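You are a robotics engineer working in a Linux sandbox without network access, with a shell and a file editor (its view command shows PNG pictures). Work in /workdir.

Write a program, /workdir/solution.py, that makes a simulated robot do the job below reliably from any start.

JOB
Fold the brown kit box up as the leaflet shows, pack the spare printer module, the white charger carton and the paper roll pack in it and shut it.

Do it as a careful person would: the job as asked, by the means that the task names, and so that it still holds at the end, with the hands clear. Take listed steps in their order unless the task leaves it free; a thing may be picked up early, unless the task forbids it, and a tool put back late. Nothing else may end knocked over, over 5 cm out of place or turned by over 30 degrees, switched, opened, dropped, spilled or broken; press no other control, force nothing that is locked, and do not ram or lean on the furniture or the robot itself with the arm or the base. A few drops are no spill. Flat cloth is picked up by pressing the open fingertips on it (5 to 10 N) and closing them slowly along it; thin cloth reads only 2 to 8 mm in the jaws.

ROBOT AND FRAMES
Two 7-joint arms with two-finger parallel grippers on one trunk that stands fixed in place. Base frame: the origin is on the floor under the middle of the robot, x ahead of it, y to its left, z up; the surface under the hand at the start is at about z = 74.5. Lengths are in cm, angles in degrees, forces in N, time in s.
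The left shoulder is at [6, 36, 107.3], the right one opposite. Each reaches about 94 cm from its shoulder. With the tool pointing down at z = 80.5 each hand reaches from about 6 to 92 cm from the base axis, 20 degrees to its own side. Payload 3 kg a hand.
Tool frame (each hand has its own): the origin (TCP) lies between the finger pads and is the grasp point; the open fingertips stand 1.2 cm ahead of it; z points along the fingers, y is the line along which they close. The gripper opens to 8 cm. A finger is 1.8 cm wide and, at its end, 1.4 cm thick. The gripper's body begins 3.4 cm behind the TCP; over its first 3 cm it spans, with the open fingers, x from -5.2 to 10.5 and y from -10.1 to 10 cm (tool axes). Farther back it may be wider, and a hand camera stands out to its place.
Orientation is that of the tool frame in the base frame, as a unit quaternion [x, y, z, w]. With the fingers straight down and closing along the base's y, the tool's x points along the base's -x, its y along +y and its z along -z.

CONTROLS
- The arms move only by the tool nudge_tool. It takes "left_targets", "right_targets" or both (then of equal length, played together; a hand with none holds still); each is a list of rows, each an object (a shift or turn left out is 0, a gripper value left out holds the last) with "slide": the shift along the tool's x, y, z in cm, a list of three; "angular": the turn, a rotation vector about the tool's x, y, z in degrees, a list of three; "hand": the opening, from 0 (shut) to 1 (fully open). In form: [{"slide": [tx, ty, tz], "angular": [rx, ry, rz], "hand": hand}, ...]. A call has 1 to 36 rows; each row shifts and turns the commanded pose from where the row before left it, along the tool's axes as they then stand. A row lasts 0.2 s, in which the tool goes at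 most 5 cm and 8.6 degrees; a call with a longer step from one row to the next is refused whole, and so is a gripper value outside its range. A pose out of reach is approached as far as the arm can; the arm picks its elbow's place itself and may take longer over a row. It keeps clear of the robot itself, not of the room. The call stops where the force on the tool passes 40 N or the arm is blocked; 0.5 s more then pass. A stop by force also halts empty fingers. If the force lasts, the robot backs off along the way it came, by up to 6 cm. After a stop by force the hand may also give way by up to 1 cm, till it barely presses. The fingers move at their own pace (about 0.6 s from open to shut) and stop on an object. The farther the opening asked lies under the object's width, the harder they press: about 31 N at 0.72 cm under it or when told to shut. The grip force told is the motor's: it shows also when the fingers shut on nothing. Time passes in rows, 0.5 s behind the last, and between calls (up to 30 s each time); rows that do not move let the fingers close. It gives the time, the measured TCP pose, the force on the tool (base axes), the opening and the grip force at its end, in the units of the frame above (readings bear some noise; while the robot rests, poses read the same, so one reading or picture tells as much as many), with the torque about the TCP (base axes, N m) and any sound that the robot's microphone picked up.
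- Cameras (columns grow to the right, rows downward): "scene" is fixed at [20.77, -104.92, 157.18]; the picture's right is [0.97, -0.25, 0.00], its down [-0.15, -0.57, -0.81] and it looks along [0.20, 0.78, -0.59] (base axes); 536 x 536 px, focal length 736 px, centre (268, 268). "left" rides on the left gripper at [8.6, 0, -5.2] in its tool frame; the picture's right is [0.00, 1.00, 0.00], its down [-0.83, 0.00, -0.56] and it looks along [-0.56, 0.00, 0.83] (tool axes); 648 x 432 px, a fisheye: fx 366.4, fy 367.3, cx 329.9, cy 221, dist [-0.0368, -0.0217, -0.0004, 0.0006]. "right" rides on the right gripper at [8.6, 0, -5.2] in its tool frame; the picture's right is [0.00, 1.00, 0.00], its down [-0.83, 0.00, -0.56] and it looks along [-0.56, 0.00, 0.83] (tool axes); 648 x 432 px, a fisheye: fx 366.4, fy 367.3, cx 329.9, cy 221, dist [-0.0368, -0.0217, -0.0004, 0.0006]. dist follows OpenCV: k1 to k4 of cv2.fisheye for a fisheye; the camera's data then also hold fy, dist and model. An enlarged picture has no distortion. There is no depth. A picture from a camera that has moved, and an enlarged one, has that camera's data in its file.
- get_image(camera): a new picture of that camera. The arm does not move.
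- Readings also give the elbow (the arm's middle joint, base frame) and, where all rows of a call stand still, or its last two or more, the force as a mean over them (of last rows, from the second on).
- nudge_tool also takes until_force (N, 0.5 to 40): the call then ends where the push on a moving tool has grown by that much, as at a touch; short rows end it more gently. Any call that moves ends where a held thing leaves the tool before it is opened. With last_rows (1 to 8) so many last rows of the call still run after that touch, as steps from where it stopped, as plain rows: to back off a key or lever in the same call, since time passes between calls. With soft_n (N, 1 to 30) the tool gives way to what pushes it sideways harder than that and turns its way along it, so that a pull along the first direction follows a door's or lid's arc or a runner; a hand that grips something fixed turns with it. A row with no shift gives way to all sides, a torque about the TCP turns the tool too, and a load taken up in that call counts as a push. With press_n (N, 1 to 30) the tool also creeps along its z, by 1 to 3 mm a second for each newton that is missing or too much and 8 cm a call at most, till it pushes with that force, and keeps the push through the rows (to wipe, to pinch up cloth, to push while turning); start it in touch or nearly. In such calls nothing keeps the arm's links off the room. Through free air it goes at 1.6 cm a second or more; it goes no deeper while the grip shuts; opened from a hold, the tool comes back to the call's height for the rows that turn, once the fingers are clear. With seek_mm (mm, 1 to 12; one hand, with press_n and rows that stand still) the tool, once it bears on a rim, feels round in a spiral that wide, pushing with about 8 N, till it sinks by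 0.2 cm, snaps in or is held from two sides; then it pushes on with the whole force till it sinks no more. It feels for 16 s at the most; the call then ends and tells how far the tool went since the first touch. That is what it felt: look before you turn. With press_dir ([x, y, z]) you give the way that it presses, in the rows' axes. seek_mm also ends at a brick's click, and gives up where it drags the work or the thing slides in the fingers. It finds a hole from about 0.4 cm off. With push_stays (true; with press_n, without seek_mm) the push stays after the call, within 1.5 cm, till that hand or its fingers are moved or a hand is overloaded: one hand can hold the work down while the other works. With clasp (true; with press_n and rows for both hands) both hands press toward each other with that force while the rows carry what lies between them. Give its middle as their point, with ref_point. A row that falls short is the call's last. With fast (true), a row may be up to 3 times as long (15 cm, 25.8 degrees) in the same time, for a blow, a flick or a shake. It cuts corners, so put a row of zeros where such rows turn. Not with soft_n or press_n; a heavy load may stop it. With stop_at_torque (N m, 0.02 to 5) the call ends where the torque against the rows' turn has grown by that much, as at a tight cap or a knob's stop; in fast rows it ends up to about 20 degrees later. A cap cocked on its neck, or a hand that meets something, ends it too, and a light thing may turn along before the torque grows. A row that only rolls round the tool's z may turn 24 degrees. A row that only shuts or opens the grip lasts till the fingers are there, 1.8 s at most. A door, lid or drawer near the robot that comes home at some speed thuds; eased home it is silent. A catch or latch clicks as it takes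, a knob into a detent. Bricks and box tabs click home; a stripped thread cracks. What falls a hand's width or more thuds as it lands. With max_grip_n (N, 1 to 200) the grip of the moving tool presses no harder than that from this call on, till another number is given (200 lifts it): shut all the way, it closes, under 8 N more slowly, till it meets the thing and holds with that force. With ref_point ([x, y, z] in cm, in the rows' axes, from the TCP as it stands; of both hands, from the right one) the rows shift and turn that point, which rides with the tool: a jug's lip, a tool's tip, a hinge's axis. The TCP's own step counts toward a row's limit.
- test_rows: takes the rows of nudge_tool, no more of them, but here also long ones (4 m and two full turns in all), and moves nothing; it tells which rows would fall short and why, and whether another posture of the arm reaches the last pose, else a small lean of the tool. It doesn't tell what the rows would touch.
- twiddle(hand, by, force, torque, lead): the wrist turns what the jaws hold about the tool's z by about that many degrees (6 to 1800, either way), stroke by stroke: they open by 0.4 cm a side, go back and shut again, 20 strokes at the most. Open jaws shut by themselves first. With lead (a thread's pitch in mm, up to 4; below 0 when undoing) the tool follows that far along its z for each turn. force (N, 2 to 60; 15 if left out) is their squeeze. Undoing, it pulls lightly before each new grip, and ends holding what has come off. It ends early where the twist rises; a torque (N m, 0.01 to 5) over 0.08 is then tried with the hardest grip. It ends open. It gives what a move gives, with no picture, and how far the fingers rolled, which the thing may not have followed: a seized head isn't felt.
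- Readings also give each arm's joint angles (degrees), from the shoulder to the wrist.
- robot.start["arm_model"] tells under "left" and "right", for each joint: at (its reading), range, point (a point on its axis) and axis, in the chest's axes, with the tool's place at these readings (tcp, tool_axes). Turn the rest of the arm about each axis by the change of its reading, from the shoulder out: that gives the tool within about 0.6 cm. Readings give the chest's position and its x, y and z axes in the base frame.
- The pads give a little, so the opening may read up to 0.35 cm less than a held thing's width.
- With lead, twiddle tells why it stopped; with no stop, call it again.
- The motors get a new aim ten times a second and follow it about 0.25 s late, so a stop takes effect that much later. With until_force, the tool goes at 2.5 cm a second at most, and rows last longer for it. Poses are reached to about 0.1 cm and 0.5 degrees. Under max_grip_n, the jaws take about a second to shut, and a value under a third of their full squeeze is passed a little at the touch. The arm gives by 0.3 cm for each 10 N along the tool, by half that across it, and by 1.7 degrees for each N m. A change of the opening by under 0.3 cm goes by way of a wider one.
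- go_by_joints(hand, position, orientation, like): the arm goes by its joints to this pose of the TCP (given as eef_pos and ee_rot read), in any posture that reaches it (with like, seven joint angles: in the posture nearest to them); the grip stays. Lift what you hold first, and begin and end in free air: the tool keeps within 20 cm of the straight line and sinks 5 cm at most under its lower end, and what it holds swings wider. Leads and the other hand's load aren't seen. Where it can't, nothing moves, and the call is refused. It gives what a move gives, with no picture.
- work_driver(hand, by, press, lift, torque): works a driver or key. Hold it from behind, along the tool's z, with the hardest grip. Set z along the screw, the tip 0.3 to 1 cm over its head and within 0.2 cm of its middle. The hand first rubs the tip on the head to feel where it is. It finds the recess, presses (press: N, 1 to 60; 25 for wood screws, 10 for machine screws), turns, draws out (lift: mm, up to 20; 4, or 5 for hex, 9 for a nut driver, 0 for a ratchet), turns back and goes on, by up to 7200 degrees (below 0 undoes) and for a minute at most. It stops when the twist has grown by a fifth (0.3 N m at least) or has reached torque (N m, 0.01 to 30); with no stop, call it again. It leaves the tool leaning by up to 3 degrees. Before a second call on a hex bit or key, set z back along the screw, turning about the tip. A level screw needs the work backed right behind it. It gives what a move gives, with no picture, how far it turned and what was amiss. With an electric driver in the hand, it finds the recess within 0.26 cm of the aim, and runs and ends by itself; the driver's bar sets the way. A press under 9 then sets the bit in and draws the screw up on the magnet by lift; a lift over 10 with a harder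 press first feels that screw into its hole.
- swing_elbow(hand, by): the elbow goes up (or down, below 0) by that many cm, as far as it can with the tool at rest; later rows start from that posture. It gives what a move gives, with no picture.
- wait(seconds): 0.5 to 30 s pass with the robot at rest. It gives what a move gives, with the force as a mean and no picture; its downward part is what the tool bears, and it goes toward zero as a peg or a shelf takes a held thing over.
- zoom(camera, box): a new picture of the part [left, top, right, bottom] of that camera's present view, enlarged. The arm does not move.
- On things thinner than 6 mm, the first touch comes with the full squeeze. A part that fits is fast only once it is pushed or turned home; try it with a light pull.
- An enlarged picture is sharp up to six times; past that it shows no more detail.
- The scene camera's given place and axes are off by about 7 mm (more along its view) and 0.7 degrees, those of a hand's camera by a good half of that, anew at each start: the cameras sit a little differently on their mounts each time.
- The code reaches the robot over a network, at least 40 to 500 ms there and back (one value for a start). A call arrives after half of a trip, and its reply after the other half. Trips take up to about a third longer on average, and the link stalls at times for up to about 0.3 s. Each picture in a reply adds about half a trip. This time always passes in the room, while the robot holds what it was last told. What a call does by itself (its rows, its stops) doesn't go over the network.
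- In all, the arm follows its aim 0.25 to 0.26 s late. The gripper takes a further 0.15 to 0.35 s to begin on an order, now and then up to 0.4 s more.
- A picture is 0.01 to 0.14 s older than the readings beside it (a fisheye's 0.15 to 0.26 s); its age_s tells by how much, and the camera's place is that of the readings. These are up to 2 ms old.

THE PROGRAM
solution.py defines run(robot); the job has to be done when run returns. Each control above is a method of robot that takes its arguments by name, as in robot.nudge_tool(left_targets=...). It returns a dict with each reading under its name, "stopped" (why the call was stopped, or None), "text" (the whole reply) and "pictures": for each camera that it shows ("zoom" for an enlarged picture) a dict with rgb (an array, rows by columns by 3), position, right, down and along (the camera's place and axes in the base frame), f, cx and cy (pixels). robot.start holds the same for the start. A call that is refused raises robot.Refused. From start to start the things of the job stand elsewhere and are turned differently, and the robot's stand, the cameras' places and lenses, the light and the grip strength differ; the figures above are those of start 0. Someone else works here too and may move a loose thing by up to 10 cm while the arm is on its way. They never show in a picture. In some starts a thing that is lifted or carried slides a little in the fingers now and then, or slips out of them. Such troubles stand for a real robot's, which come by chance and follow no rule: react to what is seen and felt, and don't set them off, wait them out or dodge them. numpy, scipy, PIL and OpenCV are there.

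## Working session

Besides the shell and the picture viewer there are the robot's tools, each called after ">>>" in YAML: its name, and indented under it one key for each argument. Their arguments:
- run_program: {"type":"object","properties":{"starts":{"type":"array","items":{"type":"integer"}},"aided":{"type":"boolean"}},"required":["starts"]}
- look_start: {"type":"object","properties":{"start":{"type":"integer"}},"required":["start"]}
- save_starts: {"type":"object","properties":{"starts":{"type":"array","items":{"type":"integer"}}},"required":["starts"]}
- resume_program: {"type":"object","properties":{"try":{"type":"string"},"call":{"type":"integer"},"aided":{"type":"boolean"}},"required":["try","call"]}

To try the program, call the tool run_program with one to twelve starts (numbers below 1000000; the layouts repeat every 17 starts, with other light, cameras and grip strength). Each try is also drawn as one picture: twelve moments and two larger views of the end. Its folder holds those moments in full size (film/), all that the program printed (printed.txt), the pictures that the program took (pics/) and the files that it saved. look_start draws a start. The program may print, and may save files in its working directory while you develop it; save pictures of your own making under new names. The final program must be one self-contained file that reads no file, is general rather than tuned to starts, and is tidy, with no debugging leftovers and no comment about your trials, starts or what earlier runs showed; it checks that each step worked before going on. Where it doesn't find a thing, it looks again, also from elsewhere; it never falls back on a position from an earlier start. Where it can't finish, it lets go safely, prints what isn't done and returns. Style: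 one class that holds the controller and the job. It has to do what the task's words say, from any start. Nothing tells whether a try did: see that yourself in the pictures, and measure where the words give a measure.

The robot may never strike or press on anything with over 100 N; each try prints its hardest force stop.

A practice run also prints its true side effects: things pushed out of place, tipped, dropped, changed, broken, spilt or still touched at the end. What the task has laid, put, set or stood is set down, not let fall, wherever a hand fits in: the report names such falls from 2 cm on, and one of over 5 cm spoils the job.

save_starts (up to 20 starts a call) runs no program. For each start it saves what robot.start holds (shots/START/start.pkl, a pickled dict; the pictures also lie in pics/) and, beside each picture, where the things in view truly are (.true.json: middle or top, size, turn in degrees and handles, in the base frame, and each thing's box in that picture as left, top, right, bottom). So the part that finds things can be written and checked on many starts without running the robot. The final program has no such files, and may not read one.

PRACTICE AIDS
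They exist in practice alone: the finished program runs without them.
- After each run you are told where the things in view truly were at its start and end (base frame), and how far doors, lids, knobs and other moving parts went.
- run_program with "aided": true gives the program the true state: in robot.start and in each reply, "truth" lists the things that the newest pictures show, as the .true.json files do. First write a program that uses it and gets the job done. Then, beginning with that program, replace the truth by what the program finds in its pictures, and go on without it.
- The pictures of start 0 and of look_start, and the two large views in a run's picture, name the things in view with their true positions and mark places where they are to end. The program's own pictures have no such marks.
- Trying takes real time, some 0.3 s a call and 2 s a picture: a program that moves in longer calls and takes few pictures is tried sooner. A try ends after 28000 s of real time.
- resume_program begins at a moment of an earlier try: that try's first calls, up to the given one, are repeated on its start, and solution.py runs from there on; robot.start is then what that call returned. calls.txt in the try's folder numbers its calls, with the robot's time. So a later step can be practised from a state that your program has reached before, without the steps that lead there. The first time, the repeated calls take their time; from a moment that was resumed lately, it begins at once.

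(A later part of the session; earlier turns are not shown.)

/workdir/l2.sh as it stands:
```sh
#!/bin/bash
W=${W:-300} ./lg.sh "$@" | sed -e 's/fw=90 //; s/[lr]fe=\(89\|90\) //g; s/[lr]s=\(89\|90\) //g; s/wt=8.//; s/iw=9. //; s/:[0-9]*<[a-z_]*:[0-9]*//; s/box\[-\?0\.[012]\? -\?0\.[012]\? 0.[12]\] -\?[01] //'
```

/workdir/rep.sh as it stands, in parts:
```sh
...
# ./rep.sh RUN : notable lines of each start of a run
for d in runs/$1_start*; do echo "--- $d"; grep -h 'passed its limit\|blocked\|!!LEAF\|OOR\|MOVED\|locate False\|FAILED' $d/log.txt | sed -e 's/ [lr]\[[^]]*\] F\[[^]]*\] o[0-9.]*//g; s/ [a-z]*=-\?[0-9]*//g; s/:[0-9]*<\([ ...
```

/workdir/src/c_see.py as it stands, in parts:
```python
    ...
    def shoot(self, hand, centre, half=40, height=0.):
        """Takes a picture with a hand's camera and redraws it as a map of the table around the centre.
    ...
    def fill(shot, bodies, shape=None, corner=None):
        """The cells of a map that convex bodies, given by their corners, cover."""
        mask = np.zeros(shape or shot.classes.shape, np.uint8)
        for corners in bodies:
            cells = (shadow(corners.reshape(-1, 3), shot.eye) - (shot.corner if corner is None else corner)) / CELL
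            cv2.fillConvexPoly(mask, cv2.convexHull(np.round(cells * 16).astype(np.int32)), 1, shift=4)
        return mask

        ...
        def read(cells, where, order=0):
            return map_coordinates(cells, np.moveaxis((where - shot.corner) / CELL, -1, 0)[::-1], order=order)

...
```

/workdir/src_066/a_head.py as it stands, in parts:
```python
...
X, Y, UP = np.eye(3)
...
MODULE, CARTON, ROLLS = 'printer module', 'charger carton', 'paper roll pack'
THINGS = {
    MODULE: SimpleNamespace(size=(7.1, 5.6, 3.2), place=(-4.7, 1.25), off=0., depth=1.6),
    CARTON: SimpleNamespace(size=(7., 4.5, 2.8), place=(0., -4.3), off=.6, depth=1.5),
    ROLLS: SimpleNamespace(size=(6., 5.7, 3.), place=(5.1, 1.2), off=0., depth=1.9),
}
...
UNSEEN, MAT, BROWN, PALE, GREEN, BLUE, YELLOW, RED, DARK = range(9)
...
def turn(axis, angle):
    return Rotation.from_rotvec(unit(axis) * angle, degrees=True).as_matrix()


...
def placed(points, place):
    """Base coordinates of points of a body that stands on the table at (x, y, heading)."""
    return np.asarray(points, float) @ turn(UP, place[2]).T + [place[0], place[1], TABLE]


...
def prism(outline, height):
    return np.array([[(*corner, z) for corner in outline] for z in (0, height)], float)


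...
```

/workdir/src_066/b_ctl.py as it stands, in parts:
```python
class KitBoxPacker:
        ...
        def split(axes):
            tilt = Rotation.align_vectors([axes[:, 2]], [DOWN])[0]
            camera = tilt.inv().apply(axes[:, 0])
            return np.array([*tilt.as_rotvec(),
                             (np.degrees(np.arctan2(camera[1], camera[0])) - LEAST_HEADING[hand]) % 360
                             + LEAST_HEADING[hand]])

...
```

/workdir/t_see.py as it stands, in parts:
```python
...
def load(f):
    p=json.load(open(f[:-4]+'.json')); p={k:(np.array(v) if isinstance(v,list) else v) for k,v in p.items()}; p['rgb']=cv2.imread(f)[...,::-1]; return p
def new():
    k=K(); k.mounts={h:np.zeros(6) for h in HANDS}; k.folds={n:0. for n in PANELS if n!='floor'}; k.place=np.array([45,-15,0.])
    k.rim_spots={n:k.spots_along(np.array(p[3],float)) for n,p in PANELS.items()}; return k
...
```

```bash
cd /workdir; df -h /workdir | tail -1; du -sh runs
```

```text
/dev/vda        252G  1.9G   80G   3% /
475M	runs
```

```bash
cd /workdir && cat > t_hov.py <<'EOF'
import glob,json,re,pickle
exec(open('t_see.py').read().split("if __name__")[0])
class FakeRobot:
    def get_image(s,camera): return {'pictures':{camera:s.p}}
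ims=[]
for d in sorted(glob.glob('runs/06[78]_start*')):
    log=open(d+'/log.txt').read().split('\n')
    ev=[]; last={}
    for l in log:
        m=re.match(r'\s+find (.*?) \[(.*?)\] true',l)
        if m: last[m[1]]=np.array(m[2].split(),float)
        m=re.match(r'\s+shift (.*?) \[(.*?)\] true (.*)',l)
        if m: ev.append((m[1],last[m[1]],m[3]))
    if not ev: continue
    st=sorted(glob.glob(d+'/state_*.pkl'),key=lambda f:int(re.findall(r'\d+',f)[-1]))[-1]
    mounts=pickle.load(open(st,'rb'))[0]['mounts']
    fs=[f for f in sorted(glob.glob(d+'/pics/*_left.png')) if json.load(open(f[:-4]+'.json'))['position'][2]<87]
    assert len(fs)==len(ev),(d,len(fs),len(ev))
    for f,(name,place,tr) in zip(fs,ev):
        k=new(); k.mounts=mounts; k.robot=FakeRobot(); k.robot.p=load(f); k.reply={'left_opening':min(8,THINGS[name].size[1]+1.6)}
        L,W,H=THINGS[name].size
        shot=k.shoot('left',place,16,H)
        out=[]
        for dp in [(0,0,0),(1,0,0),(-1,0,0),(0,1,0),(0,-1,0),(0,0,15),(2,0,0),(-2,0,0),(0,2,0),(0,-2,0)]:
            p=place+np.array([*(turn(UP,place[2])@[dp[0],dp[1],0])[:2],dp[2]])
            m=k.fill(shot,[placed(body_of(name)-H*UP,p)]) if 'body_of' in globals() else None
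            if m is None:
                if name == ROLLS:
                    body = np.array([(x * ((L - H) / 2 + H / 2 * np.sin(t)), y * W / 2, H / 2 * (1 + np.cos(t))) for x in (-1, 1) for y in (-1, 1) for t in np.linspace(0, np.pi, 7)])
                else: body = prism([(x * L / 2, y * W / 2) for x in (-1, 1) for y in (-1, 1)], H)
                m=k.fill(shot,[placed(body-H*UP,p)])
            seen=(m>0)&(shot.classes!=UNSEEN)
            out.append(100*np.mean(np.abs(shot.card[seen])))
        print(d[5:],f[-12:-9],name[:7],np.round(out).astype(int),tr[7:20])
EOF
python3 t_hov.py
```

```text
068_start4 313 printer [24 28 27 34 27 26 35 36 44 38] [ 0.14, -0.01
068_start4 329 charger [ 8 17 15 23 18 15 28 25 38 33] [ 0.09, -0.04
068_start4 345 paper r [12 25 22 22 20 17 36 35 33 30] [0.11, 0.23])
068_start5 022 printer [24 27 27 30 30 24 36 34 42 40] [-0.12, -0.08
068_start5 315 printer [26 31 29 37 31 28 39 34 46 41] [ 0.1 , -0.14
068_start5 330 charger [ 8 14 18 21 25 13 20 28 37 41] [ 0.03, -0.02
068_start5 346 paper r [11 24 20 24 21 16 36 34 36 33] [-0.05,  0.08
068_start6 024 paper r [10 23 21 21 17 14 34 35 31 28] [-0.12,  0.18
068_start6 046 charger [100 100 100 100 100 100 100 100 100 100] [ 8.78, -0.45
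068_start6 063 charger [ 6 15 12 20 15 10 25 23 34 30] [-0.04,  0.02
068_start6 085 printer [15 25  8 25 20 14 34  7 35 30] [-0.12,  0.19
068_start6 101 printer [16 25  8 23 19 15 34  7 33 29] [-0.11,  0.19
068_start6 116 printer [15 24  8 21 20 14 34  8 31 29] [-0.17,  0.18
068_start7 022 paper r [11 18 24 24 23 16 25 35 36 35] [-0.16,  0.14
068_start7 041 charger [ 6 15 15 16 27 14 25 26 32 43] [-0.06,  0.15
068_start7 329 printer [20 23 24 26 33 22 32 33 38 44] [0.04, 0.23])
068_start7 345 charger [ 6 13 16 23 22 14 24 26 40 39] [-0.05,  0.21
068_start7 360 paper r [ 9 19 23 22 21 15 33 36 35 34] [-0.22,  0.2 
```

```bash
cd /workdir && cat >> t_hov.py <<'EOF'
EOF
python3 - <<'EOF'
s=open('/workdir/t_hov.py').read()
s=s.replace("            seen=(m>0)","            if dp==(0,0,0):\n                im=PAL[shot.classes].copy(); cv2.drawContours(im,cv2.findContours(m,0,1)[0],-1,(0,0,255),1); ims.append(cv2.hconcat([im,cv2.resize(k.robot.p['rgb'][...,::-1].copy(),(384,256))]))\n            seen=(m>0)")
s+="\ncv2.imwrite('pics/v.png',cv2.vconcat([cv2.hconcat([ims[a],ims[b]]) for a,b in ((0,1),(2,10),(15,16))]))\n"
open('/workdir/t_hov.py','w').write(s)
EOF
python3 t_hov.py >/dev/null
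```

```text
(no output)
```

View /workdir/pics/v.png

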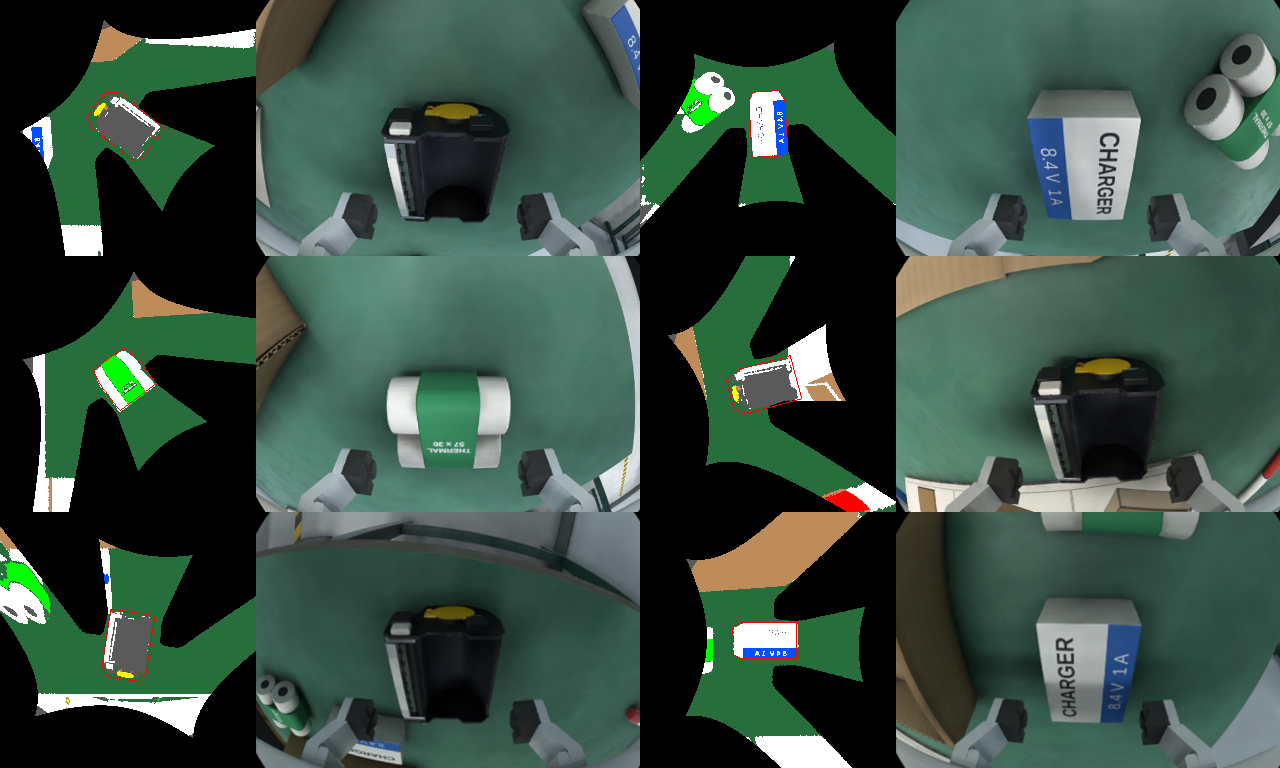

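```bash
cd /workdir && for e in 7 11; do sed "s/            seen=(m>0)/            m=cv2.erode(m,cv2.getStructuringElement(cv2.MORPH_ELLIPSE,($e,$e)))\n            seen=(m>0)/" t_hov.py > t_hov2.py; python3 t_hov2.py | cut -c1-62; done
```

```text
068_start4 313 printer [ 9 17 17 27 19 15 27 27 39 32] [ 0.14,
068_start4 329 charger [ 0 10  6 18 11  5 23 17 36 30] [ 0.09,
068_start4 345 paper r [ 6 16 14 19 17  9 28 30 32 29] [0.11, 
068_start5 022 printer [ 8 15 15 23 23 15 27 26 37 35] [-0.12,
068_start5 315 printer [13 22 17 29 24 19 32 26 42 37] [ 0.1 ,
068_start5 330 charger [ 0  7  9 15 19  4 16 21 35 40] [ 0.03,
068_start5 346 paper r [ 5 15 12 20 18  8 28 29 34 31] [-0.05,
068_start6 024 paper r [ 5 12 14 18 14  7 25 30 30 26] [-0.12,
068_start6 046 charger [100 100 100 100 100 100 100 100 100 10
068_start6 063 charger [ 0  7  7 16 10  3 19 19 32 27] [-0.04,
068_start6 085 printer [ 6 16  2 20 15  6 26  2 33 27] [-0.12,
068_start6 101 printer [ 5 15  1 19 14  8 26  2 31 25] [-0.11,
068_start6 116 printer [ 5 15  2 17 16  7 25  2 29 26] [-0.17,
068_start7 022 paper r [ 6 11 15 20 20  8 22 27 35 34] [-0.16,
068_start7 041 charger [ 0  7  9 11 20  4 18 21 30 43] [-0.06,
068_start7 329 printer [ 5 12 15 18 24 11 23 27 32 39] [0.04, 
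068_start7 345 charger [ 0  7  9 16 17  5 19 20 38 38] [-0.05,
068_start7 360 paper r [ 5 11 14 18 19  7 27 27 34 33] [-0.22,
068_start4 313 printer [ 5 13 13 22 14  8 25 24 36 28] [ 0.14,
068_start4 329 charger [ 0  7  2 14  8  1 21 14 36 29] [ 0.09,
068_start4 345 paper r [ 6 10 10 17 14  7 24 29 31 28] [0.11, 
068_start5 022 printer [ 4 12 12 18 19  7 23 24 35 32] [-0.12,
068_start5 315 printer [ 9 20 14 23 19 12 30 25 39 33] [ 0.1 ,
068_start5 330 charger [ 0  4  5 12 14  1 15 18 35 40] [ 0.03,
068_start5 346 paper r [ 6 11  9 16 15  7 24 26 34 30] [-0.05,
068_start6 024 paper r [ 6  7 10 17 12  6 21 29 29 26] [-0.12,
068_start6 046 charger [100 100 100 100 100 100 100 100 100 10
068_start6 063 charger [ 0  4  3 13  7  0 15 16 32 26] [-0.04,
068_start6 085 printer [ 4 12  1 17 12  3 24  1 32 25] [-0.12,
068_start6 101 printer [ 4 12  0 17 11  4 23  1 30 24] [-0.11,
068_start6 116 printer [ 4 11  1 15 13  4 23  2 28 24] [-0.17,
068_start7 022 paper r [ 7  9 11 15 18  8 21 24 34 33] [-0.16,
068_start7 041 charger [ 0  4  5  7 15  1 15 18 29 43] [-0.06,
068_start7 329 printer [ 3  9 13 14 18  5 21 25 30 37] [0.04, 
068_start7 345 charger [ 0  4  6 11 14  1 17 17 37 38] [-0.05,
068_start7 360 paper r [ 6  9 10 15 17  6 25 23 34 32] [-0.22,
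```

```bash
cd /workdir && for s in 4 5 7; do echo "--- $s"; awk '/== shut/{f=1} f' runs/068_start$s/log.txt | sed -e 's/fw=90 //; s/[lr]fe=\(89\|90\) //g; s/[lr]s=\(89\|90\) //g; s/wt=8.//; s/iw=9. //; s/<[a-z_]*:[0-9]*//' | grep -v 'look\|shoot' | sed -n '11,27p' | cut -c1-220; done
```

```text
--- 4
#319 740 push_lid:1083 r[  3.14 -10.97  19.19] F[-0.6 -0.2 -0.1] o5.99 box[ 0.1 -0.1  0.1] 0 lbe=86 llw=92 l=18 lf=57 rbe=88 rlw=92 
#320 744 lift_lid:1212 r[  3.49 -11.09  17.24] F[ 0.4 -1.5 -1.4] o5.99 box[ 0.1 -0.1  0.2] 0 bw=76 lbe=86 llw=92 l=17 lf=57 rbe=88 rlw=92 
#321 752 raise_back_wall:1097 r[  4.78 -11.37  11.13] F[-0.4 -1.9  0.5] o5.99 box[ 0.1 -0.1  0.1] 0 bw=73 lbe=89 llw=92 l=15 lf=56 rbe=88 rlw=92 
#322 760 raise_back_wall:1097 r[ 4.52 -6.15  9.86] F[-0.1 -2.3  1.3] o5.99 box[ 0.2 -0.2  0.1] 0 bw=90 lbe=90 llw=92 l=38 lf=56 rbe=88 rlw=92 
#323 762 raise_back_wall:1097 r[ 3.01 -5.55  9.87] F[-1.1 -1.6  1. ] o5.99 box[ 0.2 -0.2  0.1] 0 bw=90 lbe=90 llw=92 l=43 lf=54 rbe=88 rlw=92 
#324 764 unpin:329 l[-4.    7.87  6.94] F[ 0.3  0.4 -0.5] o1.65 box[ 0.2 -0.2  0.1] 0 bw=90 lbe=90 llw=92 l=43 lf=54 rbe=88 rlw=92 
#325 765 shut:1226 l[-4.21 14.75 10.6 ] F[-1.2  0.   0. ] o1.65 box[ 0.2 -0.2  0.1] 0 bw=90 lbe=90 llw=92 l=43 lf=54 rbe=90 rlw=92 
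#326 766 push_lid:1083 r[ 3.04 -4.68  8.78] F[ 1.4 -2.4  1.9] o5.99 box[ 0.2 -0.2  0.1] 0 bw=90 lbe=90 llw=92 l=62 lf=54 rbe=90 rlw=92 
#327 770 shut:1229 l[-5.99 11.54 26.01] F[-0.1  0.   0.4] o4.03 box[ 0.2 -0.2  0.1] 0 bw=90 lbe=90 llw=92 l=62 lf=54 rbe=90 rlw=92 
   locate True [50.06 -1.62 -2.7 ] share 0.92 fw=91 bw=91 l=50 f=61 ns=90 nw=86 nbe=79 nfe=90 fs=90 fw=93 fbe=85 ffe=89
#329 772 push_lid:1083 r[ 3.03 -4.59  8.78] F[-1.   0.4  2.3] o6.0 box[0.  0.  0.1] -0 bw=90 lbe=90 llw=92 l=61 lf=54 rbe=90 rlw=92 
#330 774 shut:1235 l[-2.    6.38 17.06] F[ 0.5  0.2 -0.2] o4.03 box[0.  0.1 0.1] -0 bw=90 lbe=90 llw=92 l=61 lf=54 rbe=90 rlw=92 
#331 776 shut:1237 l[-2.15  6.86 11.31] F[-1.2  0.   1.1] o4.03 box[0.  0.  0.1] -0 bw=90 lbe=90 llw=92 l=68 lf=59 rbe=90 rlw=92 
#332 778 shut:1238 r[ 3.06 -5.18  9.84] F[-0.   0.2 -0.4] o6.0 box[0.  0.  0.1] -0 bw=90 lbe=90 llw=92 l=68 lf=59 rbe=90 rlw=92 
#333 781 shut:1239 r[ 3.14 -9.35  4.61] F[ 0.7 -2.6 -0.5] o6.0 box[0.  0.1 0.1] -0 bw=90 lbe=90 llw=92 l=67 lf=62 rbe=90 rlw=92 
#334 785 shut:1241 l[-2.11  5.31  8.19] F[-0.5  3.5  1.9] o4.05 box[0.  0.1 0.1] 1 bw=89 lbe=90 llw=92 l=78 lf=104 rbe=90 rlw=92 
#335 788 shut:1244 l[-2.15  4.82  8.57] F[-0.4 -0.1  1.9] o3.99 box[0.  0.2 0.1] 1 bw=88 fw=89 lbe=90 llw=92 l=82 lf=94 rbe=90 rlw=92 
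--- 5
#320 749 push_lid:1083 r[  2.79 -11.09  19.5 ] F[-0.3 -0.8 -0.4] o5.98 box[-0.  -0.1  0.1] -0 lbe=84 llw=92 l=20 lf=57 rbe=84 rlw=94 
#321 753 lift_lid:1212 r[  3.18 -11.26  17.24] F[ 0.4 -1.1  0.1] o5.96 box[-0.  -0.1  0.1] -0 bw=75 lbe=84 llw=92 l=19 lf=57 rbe=84 rlw=94 
#322 760 raise_back_wall:1097 r[  4.2  -11.45  11.05] F[ 0.9 -0.6  0.6] o5.96 box[ 0.1 -0.1  0.1] -0 bw=71 lbe=88 llw=92 l=16 lf=56 rbe=84 rlw=94 
#323 768 raise_back_wall:1097 r[ 4.33 -6.31  9.78] F[-2.8 -3.3  2.5] o6.03 box[ 0.2 -0.   0.1] 1 bw=90 lbe=90 llw=92 l=37 lf=56 rbe=84 rlw=94 
#324 771 raise_back_wall:1097 r[ 2.64 -5.75  9.89] F[-0.5 -0.8  2.1] o6.02 box[ 0.2 -0.   0.1] 1 bw=90 lbe=90 llw=92 l=41 lf=55 rbe=84 rlw=94 
#325 772 unpin:329 l[-3.97  7.78  7.04] F[-0.2  0.1  0.6] o1.64 box[ 0.2 -0.   0.1] 1 bw=90 lbe=90 llw=92 l=41 lf=55 rbe=84 rlw=94 
#326 774 shut:1226 l[-3.91 14.75 10.74] F[-0.3 -0.3  0.1] o1.64 box[0.2 0.1 0.1] -0 bw=90 lbe=90 llw=92 l=40 lf=55 rbe=90 rlw=94 
#327 775 push_lid:1083 r[ 2.69 -4.82  8.93] F[-1.5 -0.3  3.9] o6.0 box[0.2 0.1 0.1] -0 bw=90 lbe=90 llw=92 l=57 lf=55 rbe=90 rlw=94 
#328 779 shut:1229 l[-6.06 11.25 26.08] F[-0.4 -0.2  0.4] o4.04 box[0.2 0.1 0.1] -0 bw=90 lbe=90 llw=92 l=58 lf=55 rbe=90 rlw=94 
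   locate True [50.22 -1.67 -3.53] share 0.99 fw=91 bw=91 l=58 f=59 ns=91 nw=95 nbe=80 nfe=85 fs=90 fw=55 fbe=83 ffe=89
#330 781 push_lid:1083 r[ 2.65 -4.81  8.82] F[-1.5 -0.7  2. ] o5.99 box[-0.   0.2  0.1] -0 bw=90 lbe=90 llw=92 l=59 lf=55 rbe=90 rlw=94 
#331 783 shut:1235 l[-1.95  6.38 16.96] F[0.3 0.2 0.3] o4.04 box[-0.   0.2  0.1] -0 bw=90 lbe=90 llw=92 l=58 lf=55 rbe=90 rlw=94 
#332 785 shut:1237 l[-1.89  6.87 11.47] F[0.2 0.2 1.3] o4.04 box[-0.   0.2  0.1] -0 bw=90 lbe=90 llw=92 l=66 lf=63 rbe=90 rlw=94 
#333 786 shut:1238 r[ 2.71 -5.43  9.97] F[ 0.6 -0.6  0.2] o5.98 box[-0.   0.2  0.1] -0 bw=90 lbe=90 llw=92 l=66 lf=63 rbe=90 rlw=94 
#334 789 shut:1239 r[ 2.64 -9.43  4.73] F[-0.4  0.5 -0.2] o5.98 box[-0.   0.2  0.1] -0 bw=90 lbe=90 llw=92 l=66 lf=64 rbe=90 rlw=94 
#335 795 shut:1241 l[-2.01  5.44  8.3 ] F[0.7 2.7 1.5] o3.97 box[-0.   0.2  0.1] 1 bw=87 lbe=89 llw=92 l=79 lf=100 rbe=89 rlw=94 
#336 797 shut:1244 l[-2.    4.87  8.76] F[-0.2  0.7  0.3] o3.94 box[-0.   0.3  0.1] 1 bw=87 fw=89 lbe=89 llw=92 l=83 lf=92 rbe=89 rlw=94 
--- 7
#333 804 push_lid:1083 r[  3.3  -11.53  19.72] F[-0.1 -0.9 -0.5] o6.0 box[-0.1  0.1  0.2] 0 lbe=88 llw=94 l=20 lf=56 rbe=83 rlw=94 
#334 808 lift_lid:1212 r[  3.56 -11.6   17.44] F[ 0.1 -0.2  0. ] o6.0 box[-0.1  0.1  0.2] 0 bw=73 lbe=88 llw=94 l=19 lf=56 rbe=83 rlw=94 
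#335 816 raise_back_wall:1097 r[  4.76 -11.85  11.15] F[ 0.7 -0.5 -1.2] o6.0 box[-0.1  0.1  0.2] 0 bw=69 lbe=88 llw=94 l=17 lf=55 rbe=83 rlw=94 
#336 824 raise_back_wall:1097 r[ 4.61 -6.62  9.89] F[-1.8 -2.   1.5] o6.0 box[0.  0.1 0.1] 0 bw=90 lbe=90 llw=94 l=33 lf=55 rbe=83 rlw=94 
#337 826 raise_back_wall:1097 r[ 3.16 -6.09 10.02] F[-0.7 -2.1  1.5] o5.99 box[-0.  -0.   0.1] 0 bw=90 lbe=90 llw=94 l=37 lf=55 rbe=83 rlw=94 
#338 828 unpin:329 l[-3.85  7.97  7.27] F[0.5 0.2 0.5] o1.58 box[-0.1  0.1  0.1] 0 bw=90 lbe=90 llw=94 l=37 lf=54 rbe=83 rlw=94 
#339 829 shut:1226 l[-4.   14.93 10.5 ] F[-0.6 -0.9  0. ] o1.58 box[0.  0.1 0.1] 0 bw=90 lbe=90 llw=94 l=37 lf=54 rbe=90 rlw=94 
#340 831 push_lid:1083 r[ 3.25 -5.19  9.01] F[-1.8 -0.6  3.4] o5.99 box[0.  0.1 0.1] 0 bw=90 lbe=90 llw=94 l=54 lf=54 rbe=90 rlw=94 
#341 835 shut:1229 l[-6.11 11.2  25.91] F[-0.1  0.1  0.3] o4.02 box[0.  0.1 0.1] 0 bw=90 lbe=90 llw=94 l=54 lf=54 rbe=90 rlw=94 
   locate True [50.12 -1.91 -4.25] share 1.00 fw=91 bw=90 l=54 f=51 ns=90 nw=95 nbe=79 nfe=89 fs=89 fw=94 fbe=88 ffe=89
#343 837 push_lid:1083 r[ 3.16 -5.13  8.94] F[-1.  -1.8  2.8] o5.98 box[-0.1  0.2  0.1] 0 bw=90 lbe=90 llw=94 l=54 lf=54 rbe=90 rlw=94 
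#344 839 shut:1235 l[-2.1   6.03 16.88] F[ 0.5 -0.5 -0.7] o4.02 box[-0.1  0.2  0.1] 0 bw=90 lbe=90 llw=94 l=52 lf=54 rbe=90 rlw=94 
#345 841 shut:1237 l[-2.09  7.11 11.39] F[0.5 0.  1.1] o3.99 box[-0.1  0.2  0.1] 0 bw=90 lbe=90 llw=94 l=65 lf=66 rbe=90 rlw=94 
#346 842 shut:1238 r[ 3.14 -5.81 10.13] F[ 0.4  0.4 -0.1] o6.01 box[-0.1  0.2  0.1] 0 bw=90 lbe=90 llw=94 l=65 lf=66 rbe=90 rlw=94 
#347 846 shut:1239 r[ 3.05 -9.83  4.8 ] F[ 1.5 -0.2  0.4] o6.01 box[-0.1  0.2  0.1] 0 bw=90 lbe=90 llw=94 l=65 lf=66 rbe=90 rlw=94 
#348 850 shut:1241 l[-2.01  5.47  8.79] F[-6.1  1.8 19.5] o4.11 box[-0.2 -0.1  0.1] 0 bw=86 fw=89 lbe=89 llw=94 l=78 lf=90 rbe=89 rlw=93 
#349 852 shut:1244 l[-2.03  5.21  9.41] F[0.  0.9 5.3] o3.98 box[-0.2 -0.1  0.1] 0 bw=86 fw=89 lbe=89 llw=94 l=78 lf=90 rbe=89 rlw=93  STOP stopped in row 6 (left hand): the held thing left the tool; the commanded pose i
```

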